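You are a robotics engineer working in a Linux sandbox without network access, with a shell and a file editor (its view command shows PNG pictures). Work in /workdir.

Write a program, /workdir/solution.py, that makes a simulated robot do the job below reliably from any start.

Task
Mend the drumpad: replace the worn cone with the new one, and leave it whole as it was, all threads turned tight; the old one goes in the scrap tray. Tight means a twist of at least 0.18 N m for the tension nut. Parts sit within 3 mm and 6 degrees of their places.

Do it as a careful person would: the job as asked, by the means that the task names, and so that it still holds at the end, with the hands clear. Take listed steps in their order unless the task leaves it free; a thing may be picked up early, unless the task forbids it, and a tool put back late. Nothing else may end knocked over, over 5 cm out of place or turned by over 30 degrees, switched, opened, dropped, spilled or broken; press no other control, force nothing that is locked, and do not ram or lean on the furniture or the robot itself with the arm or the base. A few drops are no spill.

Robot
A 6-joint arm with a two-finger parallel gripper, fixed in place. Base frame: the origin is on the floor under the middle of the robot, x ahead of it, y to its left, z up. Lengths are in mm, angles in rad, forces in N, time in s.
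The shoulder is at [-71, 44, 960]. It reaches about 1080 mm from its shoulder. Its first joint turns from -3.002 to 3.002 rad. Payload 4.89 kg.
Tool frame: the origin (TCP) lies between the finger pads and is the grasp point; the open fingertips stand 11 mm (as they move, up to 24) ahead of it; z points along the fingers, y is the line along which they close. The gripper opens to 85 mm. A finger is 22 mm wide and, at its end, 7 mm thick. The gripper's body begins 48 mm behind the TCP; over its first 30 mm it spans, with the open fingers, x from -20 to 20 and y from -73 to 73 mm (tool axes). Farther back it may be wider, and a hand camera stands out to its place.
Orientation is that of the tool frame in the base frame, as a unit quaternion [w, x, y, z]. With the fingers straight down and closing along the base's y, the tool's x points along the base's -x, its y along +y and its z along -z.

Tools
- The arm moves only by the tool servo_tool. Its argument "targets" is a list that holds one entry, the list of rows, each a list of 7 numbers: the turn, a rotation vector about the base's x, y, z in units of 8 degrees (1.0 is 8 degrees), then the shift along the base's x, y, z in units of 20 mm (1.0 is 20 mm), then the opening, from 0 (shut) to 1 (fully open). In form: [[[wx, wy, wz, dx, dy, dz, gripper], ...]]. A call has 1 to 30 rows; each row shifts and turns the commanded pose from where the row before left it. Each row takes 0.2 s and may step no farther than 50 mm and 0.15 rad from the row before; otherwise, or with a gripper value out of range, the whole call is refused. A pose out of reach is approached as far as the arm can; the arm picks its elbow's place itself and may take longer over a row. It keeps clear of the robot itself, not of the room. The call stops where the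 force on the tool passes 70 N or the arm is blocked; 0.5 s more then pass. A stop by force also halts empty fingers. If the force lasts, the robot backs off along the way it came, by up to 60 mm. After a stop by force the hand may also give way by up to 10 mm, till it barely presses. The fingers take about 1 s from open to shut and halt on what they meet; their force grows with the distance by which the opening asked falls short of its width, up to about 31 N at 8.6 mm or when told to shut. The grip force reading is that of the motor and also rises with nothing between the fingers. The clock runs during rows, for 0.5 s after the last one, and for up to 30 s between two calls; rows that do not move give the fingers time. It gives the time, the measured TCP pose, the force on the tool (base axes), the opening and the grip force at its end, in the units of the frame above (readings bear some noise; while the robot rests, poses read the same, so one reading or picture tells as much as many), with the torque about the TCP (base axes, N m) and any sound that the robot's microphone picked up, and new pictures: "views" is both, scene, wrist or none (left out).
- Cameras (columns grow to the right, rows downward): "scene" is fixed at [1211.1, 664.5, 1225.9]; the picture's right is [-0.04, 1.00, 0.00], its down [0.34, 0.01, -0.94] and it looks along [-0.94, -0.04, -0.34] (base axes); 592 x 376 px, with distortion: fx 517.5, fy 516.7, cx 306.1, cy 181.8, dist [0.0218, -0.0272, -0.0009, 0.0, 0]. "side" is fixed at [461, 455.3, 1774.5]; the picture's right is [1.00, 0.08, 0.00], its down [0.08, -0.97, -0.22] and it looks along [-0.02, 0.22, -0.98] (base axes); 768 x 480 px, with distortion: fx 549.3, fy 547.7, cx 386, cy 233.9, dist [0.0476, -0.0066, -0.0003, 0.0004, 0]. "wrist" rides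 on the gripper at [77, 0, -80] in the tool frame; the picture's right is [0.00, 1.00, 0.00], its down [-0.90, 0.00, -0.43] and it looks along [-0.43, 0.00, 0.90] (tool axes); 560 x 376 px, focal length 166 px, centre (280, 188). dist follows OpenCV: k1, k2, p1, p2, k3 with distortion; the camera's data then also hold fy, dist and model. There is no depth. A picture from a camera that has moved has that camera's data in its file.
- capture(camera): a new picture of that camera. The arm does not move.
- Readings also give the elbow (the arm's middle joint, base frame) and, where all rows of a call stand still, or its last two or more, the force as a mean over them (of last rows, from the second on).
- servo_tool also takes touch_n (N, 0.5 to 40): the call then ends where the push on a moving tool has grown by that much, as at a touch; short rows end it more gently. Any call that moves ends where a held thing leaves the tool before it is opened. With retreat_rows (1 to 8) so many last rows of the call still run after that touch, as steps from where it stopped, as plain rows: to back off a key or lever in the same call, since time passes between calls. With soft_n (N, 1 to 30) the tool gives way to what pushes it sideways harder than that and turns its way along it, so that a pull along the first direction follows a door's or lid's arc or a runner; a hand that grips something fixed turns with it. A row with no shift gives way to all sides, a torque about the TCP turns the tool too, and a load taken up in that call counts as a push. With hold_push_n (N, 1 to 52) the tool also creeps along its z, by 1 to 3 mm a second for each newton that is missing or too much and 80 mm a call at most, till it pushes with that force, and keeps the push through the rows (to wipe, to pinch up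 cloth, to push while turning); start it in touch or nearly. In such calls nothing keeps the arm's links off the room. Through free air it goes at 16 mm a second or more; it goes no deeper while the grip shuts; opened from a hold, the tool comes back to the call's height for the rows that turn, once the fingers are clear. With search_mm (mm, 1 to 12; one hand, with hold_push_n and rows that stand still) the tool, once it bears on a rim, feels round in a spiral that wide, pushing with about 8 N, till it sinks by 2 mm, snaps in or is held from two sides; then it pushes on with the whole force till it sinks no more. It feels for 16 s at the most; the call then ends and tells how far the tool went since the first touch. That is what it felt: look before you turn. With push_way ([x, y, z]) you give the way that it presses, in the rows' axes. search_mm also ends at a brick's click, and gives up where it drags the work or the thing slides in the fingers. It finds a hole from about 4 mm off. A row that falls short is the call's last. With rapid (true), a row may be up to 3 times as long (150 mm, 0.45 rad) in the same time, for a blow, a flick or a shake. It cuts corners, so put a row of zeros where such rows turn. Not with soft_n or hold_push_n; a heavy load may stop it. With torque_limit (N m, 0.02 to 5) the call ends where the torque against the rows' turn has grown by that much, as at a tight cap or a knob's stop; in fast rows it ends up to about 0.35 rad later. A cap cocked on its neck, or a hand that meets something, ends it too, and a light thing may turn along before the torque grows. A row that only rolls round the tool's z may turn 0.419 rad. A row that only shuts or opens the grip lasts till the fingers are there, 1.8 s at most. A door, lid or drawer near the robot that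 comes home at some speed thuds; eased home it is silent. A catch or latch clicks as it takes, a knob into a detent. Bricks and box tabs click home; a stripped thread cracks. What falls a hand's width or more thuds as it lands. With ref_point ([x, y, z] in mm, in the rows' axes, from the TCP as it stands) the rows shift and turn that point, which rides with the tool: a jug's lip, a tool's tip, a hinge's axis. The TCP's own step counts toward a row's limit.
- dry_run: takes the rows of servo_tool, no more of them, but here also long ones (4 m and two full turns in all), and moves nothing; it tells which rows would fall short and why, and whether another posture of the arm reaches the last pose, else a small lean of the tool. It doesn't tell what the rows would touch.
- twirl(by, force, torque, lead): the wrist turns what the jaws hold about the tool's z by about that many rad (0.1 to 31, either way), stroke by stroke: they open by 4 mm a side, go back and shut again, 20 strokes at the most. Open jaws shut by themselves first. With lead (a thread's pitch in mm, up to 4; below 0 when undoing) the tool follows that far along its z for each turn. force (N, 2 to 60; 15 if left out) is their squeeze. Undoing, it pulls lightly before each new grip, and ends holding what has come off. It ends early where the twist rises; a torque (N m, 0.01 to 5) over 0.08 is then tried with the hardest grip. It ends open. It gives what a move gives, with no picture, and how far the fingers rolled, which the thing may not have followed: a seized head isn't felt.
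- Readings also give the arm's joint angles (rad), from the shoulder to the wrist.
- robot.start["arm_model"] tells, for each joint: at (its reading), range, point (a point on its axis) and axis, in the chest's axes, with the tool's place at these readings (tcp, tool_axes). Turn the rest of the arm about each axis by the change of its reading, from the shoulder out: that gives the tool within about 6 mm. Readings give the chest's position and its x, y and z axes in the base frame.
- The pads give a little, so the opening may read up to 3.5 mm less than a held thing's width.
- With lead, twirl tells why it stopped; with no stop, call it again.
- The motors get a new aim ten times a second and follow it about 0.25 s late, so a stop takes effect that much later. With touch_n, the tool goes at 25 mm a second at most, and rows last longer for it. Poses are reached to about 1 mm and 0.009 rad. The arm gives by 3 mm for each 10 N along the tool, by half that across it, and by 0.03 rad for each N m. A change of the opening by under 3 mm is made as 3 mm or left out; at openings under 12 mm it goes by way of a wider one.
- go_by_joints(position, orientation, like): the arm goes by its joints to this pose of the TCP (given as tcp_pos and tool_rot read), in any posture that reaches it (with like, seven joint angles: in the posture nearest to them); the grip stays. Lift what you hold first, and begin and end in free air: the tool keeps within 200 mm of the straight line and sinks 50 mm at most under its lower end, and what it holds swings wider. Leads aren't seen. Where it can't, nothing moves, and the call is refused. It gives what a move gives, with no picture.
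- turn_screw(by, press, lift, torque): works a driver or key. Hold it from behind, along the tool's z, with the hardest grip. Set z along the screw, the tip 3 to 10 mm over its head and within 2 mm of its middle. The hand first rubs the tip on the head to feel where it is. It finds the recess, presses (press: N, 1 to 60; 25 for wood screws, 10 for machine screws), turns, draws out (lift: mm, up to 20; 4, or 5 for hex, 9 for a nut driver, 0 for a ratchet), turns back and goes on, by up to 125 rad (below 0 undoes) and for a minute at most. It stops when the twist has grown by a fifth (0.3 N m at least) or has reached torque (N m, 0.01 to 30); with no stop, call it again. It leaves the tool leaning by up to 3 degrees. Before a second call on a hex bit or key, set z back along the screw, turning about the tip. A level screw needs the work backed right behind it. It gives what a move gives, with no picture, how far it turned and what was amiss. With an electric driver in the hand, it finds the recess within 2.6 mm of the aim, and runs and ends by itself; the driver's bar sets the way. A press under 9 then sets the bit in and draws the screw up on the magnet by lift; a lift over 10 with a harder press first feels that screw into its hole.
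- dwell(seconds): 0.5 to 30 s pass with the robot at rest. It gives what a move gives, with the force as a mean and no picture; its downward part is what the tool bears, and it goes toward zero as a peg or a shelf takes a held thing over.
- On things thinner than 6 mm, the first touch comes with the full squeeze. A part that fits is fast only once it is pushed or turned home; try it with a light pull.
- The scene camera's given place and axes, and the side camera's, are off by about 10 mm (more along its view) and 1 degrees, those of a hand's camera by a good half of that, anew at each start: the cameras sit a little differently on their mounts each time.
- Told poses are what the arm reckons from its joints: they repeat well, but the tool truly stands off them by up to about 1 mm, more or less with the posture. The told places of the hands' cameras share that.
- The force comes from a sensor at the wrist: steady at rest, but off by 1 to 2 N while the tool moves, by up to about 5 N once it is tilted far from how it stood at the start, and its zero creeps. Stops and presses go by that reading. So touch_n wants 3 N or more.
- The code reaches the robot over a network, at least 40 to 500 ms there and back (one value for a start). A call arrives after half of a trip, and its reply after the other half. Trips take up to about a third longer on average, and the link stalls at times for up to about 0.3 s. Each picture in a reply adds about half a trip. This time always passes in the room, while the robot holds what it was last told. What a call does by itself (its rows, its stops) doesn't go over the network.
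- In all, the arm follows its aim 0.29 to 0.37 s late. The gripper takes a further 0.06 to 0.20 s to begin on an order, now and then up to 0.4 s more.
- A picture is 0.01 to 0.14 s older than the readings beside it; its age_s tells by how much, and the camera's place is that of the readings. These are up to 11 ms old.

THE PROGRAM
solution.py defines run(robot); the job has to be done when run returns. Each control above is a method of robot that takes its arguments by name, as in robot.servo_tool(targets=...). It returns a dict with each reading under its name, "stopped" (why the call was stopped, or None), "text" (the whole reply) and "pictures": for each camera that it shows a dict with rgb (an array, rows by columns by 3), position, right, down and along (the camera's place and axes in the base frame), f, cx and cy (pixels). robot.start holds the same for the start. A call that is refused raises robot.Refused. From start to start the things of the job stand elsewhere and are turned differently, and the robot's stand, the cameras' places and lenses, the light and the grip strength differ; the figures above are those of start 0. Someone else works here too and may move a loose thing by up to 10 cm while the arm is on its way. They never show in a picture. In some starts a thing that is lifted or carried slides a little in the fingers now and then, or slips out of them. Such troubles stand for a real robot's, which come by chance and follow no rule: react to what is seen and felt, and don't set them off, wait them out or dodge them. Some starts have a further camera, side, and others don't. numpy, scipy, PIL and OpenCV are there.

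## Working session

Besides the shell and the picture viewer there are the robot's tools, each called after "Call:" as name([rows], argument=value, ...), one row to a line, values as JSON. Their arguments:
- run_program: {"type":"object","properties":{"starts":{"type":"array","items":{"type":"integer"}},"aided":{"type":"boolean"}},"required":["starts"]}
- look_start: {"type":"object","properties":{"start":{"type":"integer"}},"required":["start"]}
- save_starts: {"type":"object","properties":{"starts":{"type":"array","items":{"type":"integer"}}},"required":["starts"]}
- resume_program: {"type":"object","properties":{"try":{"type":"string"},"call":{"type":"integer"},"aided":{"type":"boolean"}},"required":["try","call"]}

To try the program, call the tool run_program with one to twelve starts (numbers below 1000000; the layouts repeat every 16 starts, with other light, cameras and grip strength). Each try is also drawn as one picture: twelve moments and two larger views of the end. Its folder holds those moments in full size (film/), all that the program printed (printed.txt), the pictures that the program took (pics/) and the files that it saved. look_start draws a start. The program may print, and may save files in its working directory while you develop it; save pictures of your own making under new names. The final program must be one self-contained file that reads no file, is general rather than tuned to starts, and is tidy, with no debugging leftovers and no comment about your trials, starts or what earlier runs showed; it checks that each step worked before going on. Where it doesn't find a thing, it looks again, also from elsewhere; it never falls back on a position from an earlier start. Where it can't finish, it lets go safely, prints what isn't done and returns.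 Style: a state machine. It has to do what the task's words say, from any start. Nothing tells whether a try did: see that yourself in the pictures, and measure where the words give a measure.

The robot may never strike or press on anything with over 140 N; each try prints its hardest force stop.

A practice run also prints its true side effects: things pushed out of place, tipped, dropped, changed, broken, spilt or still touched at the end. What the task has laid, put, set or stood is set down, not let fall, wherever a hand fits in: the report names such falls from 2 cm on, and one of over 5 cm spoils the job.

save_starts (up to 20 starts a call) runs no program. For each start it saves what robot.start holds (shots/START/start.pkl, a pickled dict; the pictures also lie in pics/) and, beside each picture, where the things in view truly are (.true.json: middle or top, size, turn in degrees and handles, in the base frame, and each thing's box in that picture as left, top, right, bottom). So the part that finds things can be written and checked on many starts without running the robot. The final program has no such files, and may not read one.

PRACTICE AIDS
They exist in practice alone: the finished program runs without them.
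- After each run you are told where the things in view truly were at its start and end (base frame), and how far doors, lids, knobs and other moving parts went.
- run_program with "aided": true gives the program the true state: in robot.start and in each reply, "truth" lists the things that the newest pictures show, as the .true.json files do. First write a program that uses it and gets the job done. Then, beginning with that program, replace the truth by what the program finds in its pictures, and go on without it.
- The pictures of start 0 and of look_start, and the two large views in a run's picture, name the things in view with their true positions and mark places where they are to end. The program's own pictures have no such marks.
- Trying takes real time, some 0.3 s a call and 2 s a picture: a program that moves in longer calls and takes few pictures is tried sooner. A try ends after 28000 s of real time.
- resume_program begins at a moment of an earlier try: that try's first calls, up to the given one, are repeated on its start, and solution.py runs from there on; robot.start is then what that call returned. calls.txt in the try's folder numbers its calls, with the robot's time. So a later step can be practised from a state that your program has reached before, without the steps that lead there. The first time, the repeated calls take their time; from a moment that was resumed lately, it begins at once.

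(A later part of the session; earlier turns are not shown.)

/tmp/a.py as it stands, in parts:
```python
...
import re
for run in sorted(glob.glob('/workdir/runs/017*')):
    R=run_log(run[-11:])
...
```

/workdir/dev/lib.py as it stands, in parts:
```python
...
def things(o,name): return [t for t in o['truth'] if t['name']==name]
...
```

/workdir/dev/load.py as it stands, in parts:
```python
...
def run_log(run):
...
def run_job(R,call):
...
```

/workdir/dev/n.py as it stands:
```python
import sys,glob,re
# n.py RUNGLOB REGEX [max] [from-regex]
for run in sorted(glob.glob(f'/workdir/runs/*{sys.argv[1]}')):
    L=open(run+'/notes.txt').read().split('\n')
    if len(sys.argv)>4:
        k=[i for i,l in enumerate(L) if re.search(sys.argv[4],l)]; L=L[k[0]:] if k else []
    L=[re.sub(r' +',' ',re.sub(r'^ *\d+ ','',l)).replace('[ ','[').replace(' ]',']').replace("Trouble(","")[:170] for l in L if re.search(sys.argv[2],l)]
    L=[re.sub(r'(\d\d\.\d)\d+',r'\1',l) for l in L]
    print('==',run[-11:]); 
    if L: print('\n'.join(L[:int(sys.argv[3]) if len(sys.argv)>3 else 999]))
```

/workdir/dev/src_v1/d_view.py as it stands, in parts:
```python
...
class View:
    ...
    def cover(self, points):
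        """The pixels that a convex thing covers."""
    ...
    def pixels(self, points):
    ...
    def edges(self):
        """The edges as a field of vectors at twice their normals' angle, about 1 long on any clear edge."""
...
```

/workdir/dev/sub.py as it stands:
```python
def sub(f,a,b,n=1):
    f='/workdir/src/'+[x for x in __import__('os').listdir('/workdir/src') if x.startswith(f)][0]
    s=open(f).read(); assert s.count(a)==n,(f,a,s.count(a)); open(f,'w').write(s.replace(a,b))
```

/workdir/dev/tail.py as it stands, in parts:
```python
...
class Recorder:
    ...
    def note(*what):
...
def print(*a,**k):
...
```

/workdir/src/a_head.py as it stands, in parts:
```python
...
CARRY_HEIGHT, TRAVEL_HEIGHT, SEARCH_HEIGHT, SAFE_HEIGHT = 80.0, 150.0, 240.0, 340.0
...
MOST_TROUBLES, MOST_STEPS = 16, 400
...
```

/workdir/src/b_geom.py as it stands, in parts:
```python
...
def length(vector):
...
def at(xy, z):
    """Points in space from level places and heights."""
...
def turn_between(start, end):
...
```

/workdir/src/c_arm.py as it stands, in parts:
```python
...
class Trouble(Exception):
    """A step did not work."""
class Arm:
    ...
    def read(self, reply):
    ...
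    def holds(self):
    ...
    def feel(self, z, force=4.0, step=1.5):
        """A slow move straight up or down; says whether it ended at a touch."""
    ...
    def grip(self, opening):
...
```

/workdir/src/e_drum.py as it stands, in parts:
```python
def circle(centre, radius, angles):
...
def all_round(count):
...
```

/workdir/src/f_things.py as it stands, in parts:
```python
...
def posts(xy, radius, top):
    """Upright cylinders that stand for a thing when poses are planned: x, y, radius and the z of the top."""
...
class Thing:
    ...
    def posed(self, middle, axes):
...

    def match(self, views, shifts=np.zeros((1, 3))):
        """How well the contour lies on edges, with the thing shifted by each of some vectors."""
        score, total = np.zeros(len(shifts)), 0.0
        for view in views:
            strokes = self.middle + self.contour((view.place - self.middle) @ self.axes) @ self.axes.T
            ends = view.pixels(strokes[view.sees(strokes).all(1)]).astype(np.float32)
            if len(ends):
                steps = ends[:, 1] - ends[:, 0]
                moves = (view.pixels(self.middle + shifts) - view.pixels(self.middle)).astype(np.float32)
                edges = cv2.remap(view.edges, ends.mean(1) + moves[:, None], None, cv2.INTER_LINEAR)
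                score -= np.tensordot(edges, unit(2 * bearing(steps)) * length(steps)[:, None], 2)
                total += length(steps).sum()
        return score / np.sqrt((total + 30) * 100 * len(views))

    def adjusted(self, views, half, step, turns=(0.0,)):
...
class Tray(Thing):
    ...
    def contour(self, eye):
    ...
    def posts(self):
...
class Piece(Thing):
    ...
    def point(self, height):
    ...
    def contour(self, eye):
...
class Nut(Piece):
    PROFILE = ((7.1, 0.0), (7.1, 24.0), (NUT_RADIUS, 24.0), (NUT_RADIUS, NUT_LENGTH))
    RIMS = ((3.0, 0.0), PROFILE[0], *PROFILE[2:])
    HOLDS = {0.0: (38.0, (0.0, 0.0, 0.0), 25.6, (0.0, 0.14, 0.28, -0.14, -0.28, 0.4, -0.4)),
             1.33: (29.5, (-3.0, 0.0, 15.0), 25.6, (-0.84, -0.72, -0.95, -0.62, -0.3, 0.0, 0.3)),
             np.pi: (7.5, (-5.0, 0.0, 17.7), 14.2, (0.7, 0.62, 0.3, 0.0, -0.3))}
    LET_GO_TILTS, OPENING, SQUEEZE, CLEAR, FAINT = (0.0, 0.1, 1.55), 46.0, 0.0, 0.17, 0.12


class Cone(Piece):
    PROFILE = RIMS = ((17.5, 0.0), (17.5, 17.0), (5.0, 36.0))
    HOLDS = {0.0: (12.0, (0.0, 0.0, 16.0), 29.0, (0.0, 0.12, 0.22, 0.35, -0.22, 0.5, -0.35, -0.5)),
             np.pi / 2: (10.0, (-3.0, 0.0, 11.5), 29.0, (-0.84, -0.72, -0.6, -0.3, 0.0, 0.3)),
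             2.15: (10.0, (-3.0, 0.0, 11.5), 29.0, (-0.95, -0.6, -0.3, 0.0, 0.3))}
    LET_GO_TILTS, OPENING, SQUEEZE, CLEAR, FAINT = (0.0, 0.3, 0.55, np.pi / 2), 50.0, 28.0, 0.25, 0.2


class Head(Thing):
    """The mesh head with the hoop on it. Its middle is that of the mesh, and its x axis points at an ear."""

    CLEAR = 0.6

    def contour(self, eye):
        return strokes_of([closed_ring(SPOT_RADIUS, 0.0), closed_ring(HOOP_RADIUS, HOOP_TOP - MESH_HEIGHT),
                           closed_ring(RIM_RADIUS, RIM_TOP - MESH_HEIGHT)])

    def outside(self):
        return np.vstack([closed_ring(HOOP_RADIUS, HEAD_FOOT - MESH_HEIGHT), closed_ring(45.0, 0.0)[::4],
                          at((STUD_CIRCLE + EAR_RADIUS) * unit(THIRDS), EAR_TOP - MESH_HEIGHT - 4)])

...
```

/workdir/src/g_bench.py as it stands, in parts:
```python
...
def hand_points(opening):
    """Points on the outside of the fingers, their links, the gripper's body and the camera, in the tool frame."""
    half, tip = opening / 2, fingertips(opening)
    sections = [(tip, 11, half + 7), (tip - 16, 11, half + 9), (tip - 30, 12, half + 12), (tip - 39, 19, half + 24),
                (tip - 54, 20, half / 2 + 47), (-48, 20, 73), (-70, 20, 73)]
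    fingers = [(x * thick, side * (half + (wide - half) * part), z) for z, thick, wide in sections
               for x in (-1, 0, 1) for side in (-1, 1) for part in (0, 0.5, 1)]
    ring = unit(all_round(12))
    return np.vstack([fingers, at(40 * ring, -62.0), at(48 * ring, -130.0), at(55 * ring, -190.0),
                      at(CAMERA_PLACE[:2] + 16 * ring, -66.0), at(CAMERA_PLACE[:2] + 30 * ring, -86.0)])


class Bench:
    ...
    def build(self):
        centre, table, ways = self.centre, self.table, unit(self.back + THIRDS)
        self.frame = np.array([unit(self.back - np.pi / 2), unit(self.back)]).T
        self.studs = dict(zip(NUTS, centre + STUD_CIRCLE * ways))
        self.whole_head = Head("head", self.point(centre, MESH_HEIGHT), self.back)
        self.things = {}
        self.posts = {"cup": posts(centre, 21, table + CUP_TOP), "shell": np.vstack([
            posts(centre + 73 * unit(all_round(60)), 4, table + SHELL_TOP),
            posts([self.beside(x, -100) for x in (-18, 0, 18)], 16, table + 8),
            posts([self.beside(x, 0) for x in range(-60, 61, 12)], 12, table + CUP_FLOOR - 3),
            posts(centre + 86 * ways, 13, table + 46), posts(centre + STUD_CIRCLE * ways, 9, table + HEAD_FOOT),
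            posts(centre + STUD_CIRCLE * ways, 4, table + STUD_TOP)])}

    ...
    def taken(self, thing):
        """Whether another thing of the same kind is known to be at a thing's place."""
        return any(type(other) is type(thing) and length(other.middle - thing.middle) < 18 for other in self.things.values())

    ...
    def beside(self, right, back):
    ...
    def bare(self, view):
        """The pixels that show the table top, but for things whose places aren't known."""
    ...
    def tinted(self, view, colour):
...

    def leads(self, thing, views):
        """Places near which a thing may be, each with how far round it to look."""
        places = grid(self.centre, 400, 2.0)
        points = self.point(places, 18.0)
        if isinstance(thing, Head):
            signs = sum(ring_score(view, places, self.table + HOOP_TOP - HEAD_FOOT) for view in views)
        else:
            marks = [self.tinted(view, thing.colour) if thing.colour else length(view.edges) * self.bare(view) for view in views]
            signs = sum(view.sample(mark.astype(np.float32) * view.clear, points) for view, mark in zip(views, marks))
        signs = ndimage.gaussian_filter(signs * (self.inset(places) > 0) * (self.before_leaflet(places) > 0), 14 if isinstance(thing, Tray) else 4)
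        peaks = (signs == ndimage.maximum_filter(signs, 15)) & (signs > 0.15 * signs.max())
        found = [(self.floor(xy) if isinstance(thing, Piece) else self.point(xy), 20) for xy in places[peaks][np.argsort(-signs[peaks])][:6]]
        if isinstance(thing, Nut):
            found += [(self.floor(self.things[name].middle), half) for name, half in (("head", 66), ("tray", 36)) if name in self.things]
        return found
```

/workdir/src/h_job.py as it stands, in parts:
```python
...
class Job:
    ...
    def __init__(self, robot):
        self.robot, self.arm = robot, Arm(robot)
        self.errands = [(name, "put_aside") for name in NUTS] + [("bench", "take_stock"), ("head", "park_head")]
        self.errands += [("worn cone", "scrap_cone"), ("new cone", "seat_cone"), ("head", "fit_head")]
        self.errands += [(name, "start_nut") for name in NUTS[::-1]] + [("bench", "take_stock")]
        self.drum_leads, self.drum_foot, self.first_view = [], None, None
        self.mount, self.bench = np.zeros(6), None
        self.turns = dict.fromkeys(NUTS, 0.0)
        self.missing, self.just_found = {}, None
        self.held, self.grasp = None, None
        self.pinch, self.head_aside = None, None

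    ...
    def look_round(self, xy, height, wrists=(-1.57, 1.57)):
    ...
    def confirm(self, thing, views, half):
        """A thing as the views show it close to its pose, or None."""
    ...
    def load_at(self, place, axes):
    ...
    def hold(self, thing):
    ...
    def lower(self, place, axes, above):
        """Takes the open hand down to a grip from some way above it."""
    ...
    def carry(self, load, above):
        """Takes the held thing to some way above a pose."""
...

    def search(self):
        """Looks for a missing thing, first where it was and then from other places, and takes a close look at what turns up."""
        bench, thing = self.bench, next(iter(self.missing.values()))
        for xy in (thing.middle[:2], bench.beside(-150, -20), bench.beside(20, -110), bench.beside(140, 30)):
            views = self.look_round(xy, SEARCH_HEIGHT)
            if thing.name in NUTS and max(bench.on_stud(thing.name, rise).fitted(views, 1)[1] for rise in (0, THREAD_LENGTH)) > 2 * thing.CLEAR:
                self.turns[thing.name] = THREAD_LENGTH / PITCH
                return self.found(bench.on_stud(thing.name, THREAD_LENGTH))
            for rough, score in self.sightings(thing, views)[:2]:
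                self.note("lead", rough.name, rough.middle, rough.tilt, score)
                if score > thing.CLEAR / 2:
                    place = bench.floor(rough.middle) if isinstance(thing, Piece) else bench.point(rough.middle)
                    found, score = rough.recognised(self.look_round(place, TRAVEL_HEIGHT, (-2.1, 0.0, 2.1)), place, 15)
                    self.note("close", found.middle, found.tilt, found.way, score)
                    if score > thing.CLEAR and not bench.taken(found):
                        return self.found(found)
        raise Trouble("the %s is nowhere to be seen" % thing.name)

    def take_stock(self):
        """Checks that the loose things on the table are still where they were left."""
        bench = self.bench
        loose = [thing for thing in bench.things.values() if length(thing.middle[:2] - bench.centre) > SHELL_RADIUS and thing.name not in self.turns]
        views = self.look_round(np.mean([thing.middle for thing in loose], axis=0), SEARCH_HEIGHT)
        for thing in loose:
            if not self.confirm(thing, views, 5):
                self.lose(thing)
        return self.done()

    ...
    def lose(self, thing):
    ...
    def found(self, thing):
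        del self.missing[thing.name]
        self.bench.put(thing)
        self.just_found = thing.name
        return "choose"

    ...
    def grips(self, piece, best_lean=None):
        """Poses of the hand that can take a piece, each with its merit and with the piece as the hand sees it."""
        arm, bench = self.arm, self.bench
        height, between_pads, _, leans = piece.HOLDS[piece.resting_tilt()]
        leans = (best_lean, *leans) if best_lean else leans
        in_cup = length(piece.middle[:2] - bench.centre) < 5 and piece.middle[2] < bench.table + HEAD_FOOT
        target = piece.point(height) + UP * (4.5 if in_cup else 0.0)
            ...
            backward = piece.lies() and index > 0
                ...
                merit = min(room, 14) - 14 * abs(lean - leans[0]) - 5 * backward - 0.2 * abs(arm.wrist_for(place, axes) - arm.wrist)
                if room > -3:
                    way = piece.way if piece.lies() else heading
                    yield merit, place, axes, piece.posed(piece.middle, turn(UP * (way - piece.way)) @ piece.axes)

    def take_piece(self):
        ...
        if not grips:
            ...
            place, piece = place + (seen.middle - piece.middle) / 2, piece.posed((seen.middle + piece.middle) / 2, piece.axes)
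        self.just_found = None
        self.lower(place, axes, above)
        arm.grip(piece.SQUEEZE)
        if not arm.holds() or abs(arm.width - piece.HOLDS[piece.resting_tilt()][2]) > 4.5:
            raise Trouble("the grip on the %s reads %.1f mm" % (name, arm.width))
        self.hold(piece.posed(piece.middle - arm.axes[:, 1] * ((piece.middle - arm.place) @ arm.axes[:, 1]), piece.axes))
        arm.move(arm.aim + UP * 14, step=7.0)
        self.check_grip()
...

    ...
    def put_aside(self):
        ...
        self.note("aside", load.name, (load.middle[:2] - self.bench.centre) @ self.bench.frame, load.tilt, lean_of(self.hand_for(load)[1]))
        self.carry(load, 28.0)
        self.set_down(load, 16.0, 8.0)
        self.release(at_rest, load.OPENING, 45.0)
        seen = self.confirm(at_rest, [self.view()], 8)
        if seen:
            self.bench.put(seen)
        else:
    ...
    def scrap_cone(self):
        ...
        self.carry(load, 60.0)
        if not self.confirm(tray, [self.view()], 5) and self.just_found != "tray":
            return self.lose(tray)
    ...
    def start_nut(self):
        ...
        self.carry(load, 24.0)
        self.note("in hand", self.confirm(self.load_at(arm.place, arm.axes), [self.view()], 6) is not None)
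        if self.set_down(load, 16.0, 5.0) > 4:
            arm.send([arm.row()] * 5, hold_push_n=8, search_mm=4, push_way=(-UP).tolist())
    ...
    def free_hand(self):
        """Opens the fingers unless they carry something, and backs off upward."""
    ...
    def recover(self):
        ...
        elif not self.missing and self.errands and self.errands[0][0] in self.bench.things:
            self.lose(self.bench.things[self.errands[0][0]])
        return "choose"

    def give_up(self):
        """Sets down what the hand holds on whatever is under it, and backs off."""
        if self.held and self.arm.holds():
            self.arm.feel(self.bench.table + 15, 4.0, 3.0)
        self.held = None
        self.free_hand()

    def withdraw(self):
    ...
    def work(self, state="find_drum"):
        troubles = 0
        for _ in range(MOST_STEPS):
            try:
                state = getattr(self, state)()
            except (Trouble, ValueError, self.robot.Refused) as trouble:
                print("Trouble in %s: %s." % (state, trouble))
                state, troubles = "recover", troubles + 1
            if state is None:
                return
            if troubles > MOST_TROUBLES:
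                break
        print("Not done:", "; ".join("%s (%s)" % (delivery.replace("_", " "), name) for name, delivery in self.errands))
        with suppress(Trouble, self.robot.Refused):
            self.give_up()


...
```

```bash
cd /workdir && sed -i "s#glob.glob('/workdir/runs/017\*')#glob.glob('/workdir/runs/017*8[5-9]')+glob.glob('/workdir/runs/017*9?')#" /tmp/a.py && python /tmp/a.py | cut -c1-150 | head -60
```

```text
start85 189 #98 !! take_piece Trouble('a move ended early: stopped in row 1: the held thing left the tool; t lean -0.00 w 29.1 z 32.59999821308634 Non
     new cone [-10.55 -14.82  15.6 ] d 6.7 
start86 190 #120 !! take_piece Trouble('the fingers met something on their way down') lean -0.60 w 50.4 z 36.29999849362184 6.0 stopped in row 9: the 
     shell [-59.34 -28.17 -67.58] d 26.6 far [-59.34 -28.17 -67.58] r 66
     head [-35.78 -49.83 -72.03] d 15.9 far [-42.91 -20.77 -77.01] r 48
     second nut [ -58.07   25.14 -110.48] d 25.6 far [ -58.07   25.14 -110.48] r 63
     tray [-30.34  64.15 -13.29] d 19.8 far [-81.64  45.69 -48.02] r 94
     new cone [10.04 18.46  3.95] d 6.8 
start86 224 #139 !! take_piece Trouble('the fingers met something on their way down') lean -0.59 w 50.4 z 36.19999849362182 6.0 stopped in row 9: the 
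     shell [-59.58 -29.28 -67.79] d 27.2 far [-59.58 -29.28 -67.79] r 66
     head [-35.85 -50.76 -72.23] d 16.1 far [-43.22 -21.77 -77.25] r 48
     second nut [ -58.81   23.95 -110.79] d 25.8 far [ -58.81   23.95 -110.79] r 63
     tray [-30.02  63.92 -12.89] d 19.5 far [-81.97  45.09 -48.01] r 94
     new cone [ 9.21 18.26  3.32] d 7.2 
start86 257 #155 !! take_piece Trouble('the fingers met something on their way down') lean -0.60 w 50.4 z 36.39999849362175 6.0 stopped in row 9: the 
     shell [-59.25 -29.   -67.79] d 26.8 far [-59.25 -29.   -67.79] r 66
     head [-35.5  -50.47 -72.16] d 15.7 far [-42.85 -21.49 -77.19] r 48
     second nut [ -58.31   24.26 -110.76] d 25.5 far [ -58.31   24.26 -110.76] r 63
     tray [-29.95  64.17 -12.71] d 19.7 far [-81.75  45.35 -48.06] r 93
     new cone [ 9.22 18.5   3.63] d 6.9 
start86 287 #170 !! take_piece Trouble('the fingers met something on their way down') lean -0.59 w 50.4 z 36.39999849362175 6.0 stopped in row 9: the 
     shell [-60.02 -28.84 -67.76] d 27.5 far [-60.02 -28.84 -67.76] r 67
     head [-36.32 -50.33 -72.3 ] d 16.5 far [-43.66 -21.32 -77.23] r 49
     second nut [ -59.25   24.52 -110.6 ] d 26.3 far [ -59.25   24.52 -110.6 ] r 64
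     tray [-30.28  64.17 -12.63] d 19.9 far [-82.77  44.84 -48.04] r 94
     new cone [ 8.92 18.41  3.39] d 7.1 
start86 318 #185 !! take_piece Trouble('the fingers met something on their way down') lean -0.60 w 50.4 z 36.5999984936218 6.0 stopped in row 9: the f
     shell [-59.35 -29.14 -67.62] d 26.9 far [-59.35 -29.14 -67.62] r 66
     head [-35.59 -50.61 -71.98] d 15.8 far [-42.95 -21.62 -77.01] r 48
     second nut [ -58.41   24.12 -110.58] d 25.7 far [ -58.41   24.12 -110.58] r 63
     tray [-30.04  64.03 -12.54] d 19.7 far [-82.3   44.56 -48.2 ] r 94
     new cone [ 9.13 18.36  3.81] d 7.1 
start86 350 #200 !! take_piece Trouble('the fingers met something on their way down') lean -0.60 w 50.4 z 36.39999849362175 6.0 stopped in row 9: the 
     shell [-59.79 -28.96 -67.97] d 27.4 far [-59.79 -28.96 -67.97] r 66
     head [-36.18 -50.58 -72.35] d 16.4 far [-43.35 -21.54 -77.37] r 48
     second nut [ -58.52   24.3  -110.93] d 25.5 far [ -58.52   24.3  -110.93] r 63
     tray [-29.84  64.02 -12.9 ] d 19.5 far [-81.78  45.54 -48.23] r 94
     new cone [ 9.04 18.09  3.42] d 7.4 
start86 380 #215 !! take_piece Trouble('the fingers met something on their way down') lean -0.60 w 50.4 z 36.69999849362182 6.0 stopped in row 9: the 
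     shell [-59.54 -28.3  -67.81] d 26.9 far [-59.54 -28.3  -67.81] r 66
     head [-35.83 -49.83 -72.13] d 16.0 far [-43.1  -20.83 -77.17] r 48
     second nut [ -58.37   24.96 -110.77] d 25.6 far [ -58.37   24.96 -110.77] r 63
     tray [-30.11  64.78 -12.65] d 20.3 far [-81.89  46.1  -48.12] r 94
     new cone [ 8.9  19.01  3.77] d 6.5 
start86 411 #230 !! take_piece Trouble('the fingers met something on their way down') lean -0.59 w 50.4 z 35.999998493621774 6.0 stopped in row 9: the
     shell [-59.68 -29.09 -68.  ] d 27.3 far [-59.68 -29.09 -68.  ] r 66
     head [-35.93 -50.53 -72.54] d 16.2 far [-43.35 -21.54 -77.48] r 48
     second nut [ -59.06   24.24 -110.89] d 25.9 far [ -59.06   24.24 -110.89] r 64
     tray [-30.15  64.03 -12.95] d 19.7 far [-82.14  45.2  -48.02] r 94
     new cone [ 9.17 18.38  3.08] d 7.1 
start86 442 #245 !! take_piece Trouble('the fingers met something on their way down') lean -0.60 w 50.4 z 36.29999849362184 6.0 stopped in row 9: the 
     shell [-59.95 -27.82 -68.26] d 27.2 far [-60.37 -26.35 -68.54] r 66
     head [-41.58 -25.55 -76.32] d 16.9 far [-43.81 -19.06 -77.84] r 48
     second nut [ -58.24   27.58 -110.63] d 25.8 far [ -58.24   27.58 -110.63] r 64
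     tray [-30.04  64.68 -12.81] d 20.1 far [-82.54  46.5  -48.54] r 95
     new cone [ 9.17 18.62  3.46] d 6.8 
start86 472 #260 !! take_piece Trouble('the fingers met something on their way down') lean -0.60 w 50.4 z 36.499998493621774 6.0 stopped in row 9: the
     shell [-59.89 -28.7  -68.25] d 27.4 far [-59.89 -28.7  -68.25] r 66
     head [-36.17 -50.2  -72.64] d 16.4 far [-43.47 -21.18 -77.61] r 48
     second nut [ -58.81   24.68 -111.08] d 25.6 far [ -58.81   24.68 -111.08] r 64
```

```bash
cd /workdir && cat > /tmp/a.py <<'E'
exec(open('/workdir/dev/load.py').read())
for run,c in (('017*91',303),('017*86',120)):
    R=run_log(run); j=run_job(R,c-1); o=R[2][c-1][2]; j.arm.read(o); a=j.arm
    pts=np.vstack([circle(at(q[:2],q[3]-dz),q[2],all_round(16)) for n,p in j.bench.posts.items() for q in p for dz in (0,5,10)])
    loc=(pts-a.place)@a.axes
    for z in range(-40,-170,-15):
        s=loc[(loc[:,2]<z)&(loc[:,2]>z-15)]
        if len(s): k=np.argmin(length(s[:,:2])); print(run,z,s[k].round(),length(s[k,:2]).round())
E
python /tmp/a.py; ls runs/017_start86 runs/017_start86/film
```

```text
017*91 -40 [-53.  15. -55.] 55.0
017*91 -55 [-40. -20. -69.] 45.0
017*91 -70 [-40. -14. -75.] 42.0
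017*91 -85 [-54.  -1. -85.] 54.0
017*91 -100 [ -76.   15. -101.] 77.0
017*91 -115 [ -96.   22. -115.] 99.0
017*91 -130 [-117.   20. -130.] 119.0
017*91 -145 [-138.    8. -145.] 139.0
017*91 -160 [-159.   -5. -160.] 159.0
017*86 -40 [-70.  49. -40.] 85.0
017*86 -55 [-49. -21. -69.] 53.0
017*86 -70 [-43. -21. -77.] 48.0
017*86 -85 [-56.  -1. -86.] 56.0
017*86 -100 [ -58.   25. -110.] 63.0
017*86 -115 [ -66.   20. -116.] 68.0
017*86 -130 [-121.   15. -130.] 122.0
017*86 -145 [-144.    2. -146.] 144.0
017*86 -160 [-165.   -8. -160.] 166.0
runs/017_start86:
calls.txt
film
film.png
log.pkl
notes.txt
pics
printed.txt
solution.py

runs/017_start86/film:
00_0s.png
01_26s.png
02_67s.png
03_88s.png
04_127s.png
05_161s.png
06_227s.png
07_287s.png
08_400s.png
09_501s.png
10_663s.png
11_701s.png
```

```bash
cd /workdir && cat > /tmp/p.py <<'E'
exec(open('/workdir/dev/sub.py').read())
# pieces
sub('f','''             1.33: (29.5, (-3.0, 0.0, 15.0), 25.6, (-0.84, -0.72, -0.95, -0.62, -0.3, 0.0, 0.3)),
''','''             1.33: (29.5, (-3.0, 0.0, 15.0), 25.6, (-0.84, -0.72, -0.95, -0.62, -0.3, 0.0, 0.3)),
             np.pi / 2: (29.5, (-3.0, 0.0, 15.0), 25.6, (-0.84, -0.95, -0.72, -0.62, -0.3, 0.0, 0.3)),
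''')
sub('f','29.0, (','27.0, (',3)
sub('f','50.0, 28.0, 0.25, 0.2','50.0, 23.0, 0.25, 0.2')
sub('f','''    def match(self, views''','''    def strokes(self, view):
        return self.middle + self.contour((view.place - self.middle) @ self.axes) @ self.axes.T

    def match(self, views''')
sub('f','''            strokes = self.middle + self.contour((view.place - self.middle) @ self.axes) @ self.axes.T
''','''            strokes = self.strokes(view)
''')
sub('d','''.astype(np.float32)


def grid''','''.astype(np.float32)

    def erase(self, strokes):
        """Takes the edges along some strokes out."""
        lines = np.round(self.pixels(strokes)).astype(np.int32)
        self.edges[cv2.polylines(np.zeros(self.light.shape, np.uint8), lines, False, 1, 2) > 0] = 0.0


def grid''')
# hand
sub('g','''    return np.vstack([fingers, at(40 * ring, -62.0), at(48 * ring, -130.0), at(55 * ring, -190.0),
''','''    body = [at(radius * ring, z) for radius, z in ((40, -62.0), (50, -74.0), (50, -100.0), (50, -130.0), (55, -190.0))]
    return np.vstack([fingers, *body,
''')
sub('g','''    def leads(self, thing, views):''','''    def intruder(self, view, place):
        """A coloured thing that shows near a place at which the table should be bare, or None."""
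        near = view.cover(circle(place, 70.0, all_round(16))) & self.bare(view) & (view.clear > 0)
        return next((thing for thing in self.things.values() if thing.colour and np.sum(self.tinted(view, thing.colour) & near) > 300), None)

    def leads(self, thing, views):''')
sub('g','''        return any(type(other) is type(thing) and length(other.middle - thing.middle) < 18 for other in self.things.values())''',
'''        others = [*self.things.values(), *self.decoys]
        return any(type(other) is type(thing) and length(other.middle - thing.middle) < 15 for other in others)''')
sub('g','"""Whether another thing of the same kind is known to be at a thing\'s place."""','"""Whether another thing of the same kind, or what only looks like one, is known to be at a thing\'s place."""')
sub('g','        self.things = {}\n','        self.things, self.decoys = {}, []\n')
# job
sub('h','''        self.missing, self.just_found = {}, None
''','''        self.missing, self.just_found, self.vain_searches, self.failed_grips = {}, None, 0, []
''')
sub('h','''    def search(self):
        """Looks for a missing thing, first where it was and then from other places, and takes a close look at what turns up."""
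        bench, thing = self.bench, next(iter(self.missing.values()))
        for xy in (thing.middle[:2], bench.beside(-150, -20), bench.beside(20, -110), bench.beside(140, 30)):
            views = self.look_round(xy, SEARCH_HEIGHT)
''','''    def look_past_known(self, xy, height, wrists):
        """Views without the outlines of the big things whose places are known."""
        views = self.look_round(xy, height, wrists)
        for view, thing in product(views, self.bench.things.values()):
            if not isinstance(thing, Piece):
                view.erase(thing.strokes(view))
        return views

    def search(self):
        """Looks for a missing thing, first where it was and then from other places, and takes a close look at what turns up."""
        bench, thing = self.bench, next(iter(self.missing.values()))
        for xy in (thing.middle[:2], bench.beside(-150, -20), bench.beside(20, -110), bench.beside(140, 30)):
            views = self.look_past_known(xy, SEARCH_HEIGHT - 30 * self.vain_searches, np.array([-1.57, 1.57]) + 0.5 * self.vain_searches)
''')
sub('h','self.look_round(place, TRAVEL_HEIGHT, (-2.1, 0.0, 2.1))','self.look_past_known(place, TRAVEL_HEIGHT, (-2.1, 0.0, 2.1))')
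sub('h','''        raise Trouble("the %s is nowhere to be seen" % thing.name)
''','''        print("The %s is nowhere to be seen." % thing.name)
        bench.decoys, self.vain_searches = [], self.vain_searches + 1
        return "search" if self.vain_searches < 3 else "give_up"
''')
sub('h','''        self.just_found = thing.name
''','''        self.just_found, self.vain_searches = thing.name, 0
''')
sub('h','''                if room > -3:
''','''                merit -= 25 * sum(length(place - pose[0]) < 15 and length(turn_between(axes, pose[1])) < 0.3 for pose in self.failed_grips)
                if room > -3:
''')
sub('h','''        self.just_found = None
        self.lower(place, axes, above)
        arm.grip(piece.SQUEEZE)
''','''        self.just_found = None
        self.failed_grips.append((place, axes))
        self.lower(place, axes, above)
        arm.grip(piece.SQUEEZE)
        if not arm.holds():
            self.bench.decoys.append(piece)
''')
sub('h','''        self.hold(piece.posed(piece.middle - arm.axes''','''        self.failed_grips, self.bench.decoys = [], []
        self.hold(piece.posed(piece.middle - arm.axes''')
sub('h','''        self.carry(load, 28.0)
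''','''        self.carry(load, 28.0)
        intruder = self.bench.intruder(self.view(), self.bench.point(load.middle))
        if intruder:
            self.lose(intruder)
            raise Trouble("the %s has been moved" % intruder.name)
''')
sub('h','''        self.note("in hand", self.confirm(self.load_at(arm.place, arm.axes), [self.view()], 6) is not None)
''','')
sub('h','''            self.lose(self.bench.things[self.errands[0][0]])
        return "choose"
''','''            self.lose(self.bench.things[self.errands[0][0]])
            self.errands.insert(0, ("bench", "take_stock"))
        return "choose"
''')
sub('h','''        """Sets down what the hand holds on whatever is under it, and backs off."""
        if self.held and self.arm.holds():
            self.arm.feel(self.bench.table + 15, 4.0, 3.0)
        self.held = None
        self.free_hand()
''','''        """Says what is left to do, sets what the hand holds down on whatever is under it, and backs off."""
        print("Not done:", "; ".join("%s: %s" % (name, delivery.replace("_", " ")) for name, delivery in self.errands))
        with suppress(Trouble, self.robot.Refused):
            if self.held and self.arm.holds():
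                self.arm.feel(self.bench.table + 15, 4.0, 3.0)
            self.held = None
            self.free_hand()
''')
sub('h','''        troubles = 0
        for _ in range(MOST_STEPS):
            try:
                state = getattr(self, state)()
            except (Trouble, ValueError, self.robot.Refused) as trouble:
                print("Trouble in %s: %s." % (state, trouble))
                state, troubles = "recover", troubles + 1
            if state is None:
                return
            if troubles > MOST_TROUBLES:
                break
        print("Not done:", "; ".join("%s (%s)" % (delivery.replace("_", " "), name) for name, delivery in self.errands))
        with suppress(Trouble, self.robot.Refused):
            self.give_up()
''','''        steps = troubles = 0
        while state:
            steps += 1
            if steps > MOST_STEPS or troubles > MOST_TROUBLES:
                state = "give_up"
            try:
                state = getattr(self, state)()
            except (Trouble, ValueError, self.robot.Refused) as trouble:
                print("Trouble in %s: %s." % (state, trouble))
                state, troubles = "recover", troubles + 1
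''')
E
python /tmp/p.py && python dev/build.py && cat dev/plan.py | head -70 && time python dev/plan.py 2>&1 | cut -c1-220 | tail -20
```

```text
exec(open('/workdir/dev/load.py').read())
import sys
FOOT={0:170,1:163,2:156,3:184,4:175,5:168,6:149,7:135,8:161,9:168,10:138,11:157,12:165,13:129,14:150,15:177}
class R: pass
def make(i):
    s=pickle.load(open(f'/workdir/shots/{i}/start.pkl','rb')); T=start_truth(i)+start_truth(i+16)+start_truth(i+32); c,yaw=true_drum(T)
    for f in glob.glob(f'/workdir/runs/*_start{i}/views.pkl'):
        for v in pickle.load(open(f,'rb')): T+=v[4]
    r=R(); r.start=s; j=Job(r); b=j.bench=Bench.__new__(Bench); j.note=lambda *a:None
    b.centre,b.table,b.back,b.foot,b.slant,b.left,b.front,b.right=c,740.,yaw+np.pi/2,FOOT[i],0.,295,200,378
    b.build()
    for t in (b.whole_head,b.in_cup(Cone('worn cone','ochre')),*(b.on_stud(n,0.) for n in NUTS)): b.put(t)
    t=[t for t in T if t['name']=='scrap tray'][0]; b.put(Tray('tray',b.point(np.array((t.get('centre') or t['top'])[:2])),np.radians(t['yaw'])))
    b.put(Cone('new cone','blue').resting(b.point(np.array([t for t in T if t['name']=='new cone'][0]['centre'][:2]))))
    return j
def put_hand(j,p,ax):
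    a=j.arm; a.place=a.aim=np.array(p); a.axes=a.aim_axes=ax; a.wrist=a.wrist_for(p,ax)
def fake(j):
    j.tops=[]
    def follow(poses):
        j.tops.append(max(p[2] for p,a in poses)-740)
        for p,ax in poses:
            if j.arm.reach_left(p,ax)<1 or abs(j.arm.wrist_for(p,ax))>3: print('   !! bad pose',j.arm.reach_left(p,ax),j.arm.wrist_for(p,ax)); break
        put_hand(j,*poses[-1])
    j.arm.follow=follow; j.arm.holds=lambda:True
def take(j,name,lean=None):
    m,p,ax,pc=max(j.grips(j.bench.things[name],lean),key=lambda g:g[0]); j.arm.opening=j.arm.width=pc.OPENING
    j.travel(p+UP*30,ax); put_hand(j,p,ax); j.hold(pc); put_hand(j,p+UP*14,ax); j.arm.width=26; j.arm.opening=0
    return f'[{m:.0f} {lean_of(ax):.2f}]'
def drop(j,load,rest=None,above=28):
    j.carry(load,above); p,ax=j.hand_for(load); put_hand(j,p+UP*45,ax); j.held=None; j.bench.put(rest or load); return f'^{j.tops[-1]:.0f}'
def draw(j,label_,hands=()):
    b=j.bench
    im=np.full((330,470,3),255,np.uint8); px=lambda p:tuple(np.round(((np.asarray(p)[:2]-b.centre)@b.frame*(1,-1)+(310,200))*0.72).astype(int))
    cv2.rectangle(im,(11,int((200-b.foot)*.72)),(500,288),(0,0,0))
    for n,P in b.posts.items():
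        for q in P: cv2.circle(im,px(q),int(q[2]*.72),{'tr':(255,0,0),'ne':(0,0,255)}.get(n[:2],(90,90,90)),1)
    for (p,ax),o in hands:
        for q in p+hand_points(o)@ax.T:
            if q[2]<p[2]+100: cv2.circle(im,px(q),1,(0,160,0),-1)
    return label(im,label_)
def to_parked(j):
    b=j.bench; L=lambda p:np.round((p[:2]-b.centre)@b.frame); out=''
    for n in NUTS:
        st=j.stroke(n); p,ax=j.turning_pose(n,st[0],st[1]); put_hand(j,p,ax); j.hold(b.on_stud(n,6.)); put_hand(j,p+UP*16,ax); j.arm.width=26; j.arm.opening=0
        load,rest=j.spot_aside(); out+=f' {np.array(st)} {L(load.middle)}'+drop(j,load); j.done()
    j.done()
    while j.make_room()=='choose':
        n=j.errands[0][0]; out+=' CLEAR '+n+take(j,n); load,rest=j.spot_aside(); out+=f'{L(load.middle)}'+drop(j,load); j.done()
    j.pinch=j.best_pinch(b.whole_head); p,ax=b.whole_head.pinch_pose(j.pinch); put_hand(j,p,ax); j.hold(b.whole_head); put_hand(j,p+UP*42,ax); j.arm.width=10
    h=j.plan_head(); out+=f'\n    head {L(h.middle)} {np.degrees(wrap(h.way-b.back)):.0f} {j.pinch}'+drop(j,h); j.done()
    return out
if __name__=='__main__':
  ims=[]
  for i in range(16):
    t0=time.time(); j=make(i); b=j.bench; fake(j); out=f'{i}:'
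    try:
        out+=to_parked(j); h=b.things['head']
        ims.append(draw(j,i,[(h.pinch_pose(j.pinch),30)]))
        out+=' worn'+take(j,'worn cone')+drop(j,j.upright_at(b.things['tray'].middle+UP*4),above=60)
        out+=' new'+take(j,'new cone')+drop(j,j.upright_at(b.point(b.centre,21),('cup',)),above=40)
        j.pinch=j.best_pinch(h); p,ax=h.pinch_pose(j.pinch); j.travel(p+UP*24,ax); put_hand(j,p,ax); j.hold(h); put_hand(j,p+UP*42,ax); j.arm.width=10; j.arm.opening=0; out+=f' {j.pinch}'+drop(j,b.whole_head,above=42)
        for n in NUTS[::-1]:
            out+=' '+take(j,n,j.stroke(n)[0]); lean=round(lean_of(j.hand_for(j.held)[1]),2); lean,lo,hi=j.stroke(n,(lean,)); ld=b.on_stud(n,6.); ld=ld.posed(ld.middle,j.turning_pose(n,lean,lo)[1]@j.grasp[1]); out+=drop(j,ld,b.on_stud(n,0.),24); j.turns[n]=0
    except Trouble as e: out+=' TROUBLE '+str(e)
    print(out,'%.1fs'%(time.time()-t0))
  sheet(ims,4)
6: [ 0.   -2.85  2.85] [-113.   85.]^140 [ 0.   -2.85  2.85] [-141.   -0.]^140 [ 0.   -2.85  2.85] [  99. -113.]^140
    head [191.  21.] 60 (1, 1)^130 worn[14 -0.00]^130 new[14 -0.00]^110 (1, 1)^130 [14 -0.00]^140 [14 -0.00]^140 [14 -0.00]^140 2.4s
7: [ 0.   -2.85  2.85] [-127.   71.]^140 [ 0.   -2.85  2.85] [-205.  -78.]^140 [ 0.   -2.85  2.85] [  35. -163.]^140
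    head [ 184. -127.] 0 (1, 1)^130 worn[14 -0.00]^130 new[14 -0.00]^110 (1, 1)^130 [14 -0.00]^140 [14 -0.00]^140 [14 -0.00]^140 4.2s
8: [ 0.   -2.85  2.85] [ 71. 113.]^140 [ 0.   -2.85  2.85] [-148.   21.]^140 [ 0.   -2.85  2.85] [  99. -113.]^140
    head [191.  21.] -45 (1, 1)^130 worn[14 -0.00]^130 new[14 -0.00]^110 (1, 1)^130 [14 -0.00]^140 [14 -0.00]^140 [14 -0.00]^140 2.3s
9: [ 0.   -2.85  2.85] [-92. 106.]^140 [ 0.   -2.85  2.85] [ -99. -113.]^140 [ 0.   -2.85  2.85] [ 71. 113.]^140
    head [198. -99.] 0 (1, 1)^130 worn[14 -0.00]^130 new[14 -0.00]^110 (1, 1)^130 [14 -0.00]^140 [14 -0.00]^140 [14 -0.00]^140 3.6s
10: [ 0.2  -1.57  1.28] [-120.   78.]^140 [ 0.   -2.85  2.85] [-141.   -0.]^140 [ 0.28 -1.42  1.14] [ -85. -141.]^140 CLEAR new cone[14 -0.00][  21. -163.]^80
    head [ 177. -134.] 15 (1, 1)^130 worn[14 -0.00]^130 new[14 -0.00]^110 (1, 1)^130 [14 0.28]^140 [14 -0.00]^140 [13 0.20]^140 7.7s
11: [ 0.   -2.85  2.85] [-148.   92.]^140 [ 0.   -2.85  2.85] [ -99. -113.]^140 [ 0.   -2.85  2.85] [  99. -113.]^140
    head [191.  21.] 60 (1, 1)^130 worn[14 -0.00]^110 new[14 -0.00]^110 (1, 1)^130 [14 -0.00]^140 [14 -0.00]^140 [14 -0.00]^140 2.3s
12: [ 0.   -2.85  2.85] [-92. 106.]^140 [ 0.   -2.85  2.85] [-134.   35.]^140 [ 0.   -2.85  2.85] [  35. -163.]^140
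    head [ 184. -127.] 0 (1, 1)^130 worn[14 -0.00]^130 new[14 -0.00]^110 (1, 1)^130 [14 -0.00]^140 [14 -0.00]^140 [14 -0.00]^140 4.7s
13: [ 0.   -2.85  2.85] [-99.  85.]^140 [ 0.   -2.85  2.85] [-148.  -92.]^140 [ 0.   -2.85  2.85] [  99. -113.]^140
    head [198.   0.] 45 (1, 1)^130 worn[14 -0.00]^110 new[12 -0.00]^110 (1, 1)^130 [14 -0.00]^140 [14 -0.00]^140 [12 -0.00]^140 2.2s
14: [ 0.   -2.85  2.85] [-110.   90.]^140 [ 0.   -2.85  2.85] [ -90. -120.]^140 [ 0.   -2.85  2.85] [  50. -160.]^140
    head [ 200. -140.] 0 (1, 1)^130 worn[14 -0.00]^130 new[3 0.22]^120 (1, 1)^130 [14 -0.00]^140 [14 -0.00]^140 [14 -0.00]^140 4.2s
15: [ 0.   -2.85  2.85] [ 80. 120.]^140 [ 0.   -2.85  2.85] [-150.   10.]^140 [ 0.   -2.85  2.85] [  90. -120.]^140
    head [200.   0.] 45 (1, 1)^130 worn[14 -0.00]^130 new[13 -0.00]^110 (1, 1)^130 [14 -0.00]^140 [14 -0.00]^140 [14 -0.00]^140 2.3s
real	0m58.848s
user	0m58.270s
sys	0m0.397s
```

```bash
cd /workdir && python dev/n.py '016*' 'head seen|held head' 12
```

```text
== 016_start74
#205 head seen [0.133 0.103 0.083] 0.001 1.0 [1.716]
#213 held head [-0.299 -0.132 -2.192] [0.021 -0.021 0.] [-0.013 0.01 0.003] 1.0 [1.264]
#215 held head [0.079 0.459 -0.32] [0. 0. 0.] [0. 0.006 0.] 1.0 [1.257]
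#224 head seen [0.249 -0.299 0.133] -0.001 1.0 [1.384]
#260 head seen [0.042 -0.096 -0.153] 0.001 1.0 [1.367]
#266 held head [0.374 0.064 -0.485] [0. 0. 0.] [-0.001 0.009 0.001] 1.0 [1.201]
#268 held head [-0.514 0.171 -0.15] [0. 0. 0.] [-0. -0.001 0.] 1.0 [1.234]
#270 held head [0.644 -0.197 -0.2] [0. 0. 0.] [-0.002 0.005 -0.005] 1.0 [1.243]
== 016_start79
#115 head seen [0.48 0.17 0.283] -6.28 1.0 [2.341]
#120 held head [-0.162 0.656 -4.865] [-0. 0.06 0.] [0.012 0.056 0.009] 1.0 [1.513]
#122 held head [0.085 0.525 0.164] [0. 0. 0.] [0.002 -0.003 0.001] 1.0 [1.507]
#129 head seen [0.704 -0.811 0.191] 0.001 1.0 [1.772]
#169 head seen [-0.168 -0.068 -0.052] 0.001 1.0 [1.818]
#175 held head [0.362 0.472 -0.762] [-0.057 -0.014 -0.] [-0.022 0.028 0.006] 0.996 [1.52]
#177 held head [-0.131 -0.202 1.036] [0. 0. 0.] [0.003 0.004 0.003] 0.993 [1.432]
#179 held head [-0.154 0.814 -1.298] [-0.05 0.001 -0.001] [-0.008 0.001 0.002] 0.875 [1.444]
#183 held head [0.742 0.286 -0.316] [0.001 0.03 -0.] [0.011 0.017 0.007] 0.625 [0.831]
#189 held head [-0.585 -0.123 -0.157] [0.05 -0.001 0.003] [0.025 -0.015 -0.004] 0.854 [1.524]
```

```bash
cd /workdir && python - <<'E'
exec(open('/workdir/dev/sub.py').read())
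sub('f','    CLEAR = 0.6\n','    CLEAR, FAINT = 0.6, 0.5\n')
sub('h','''        if intruder:
''','''        self.note("intruder", intruder and intruder.name)
        if intruder:
''')
sub('h','''            if not self.confirm(thing, views, 5):''','''            if not self.confirm(thing, views, 6):''')
sub('h','''self.confirm(tray, [self.view()], 5)''','''self.confirm(tray, [self.view()], 8)''')
E
python dev/build.py
```

```text
(no output)
```

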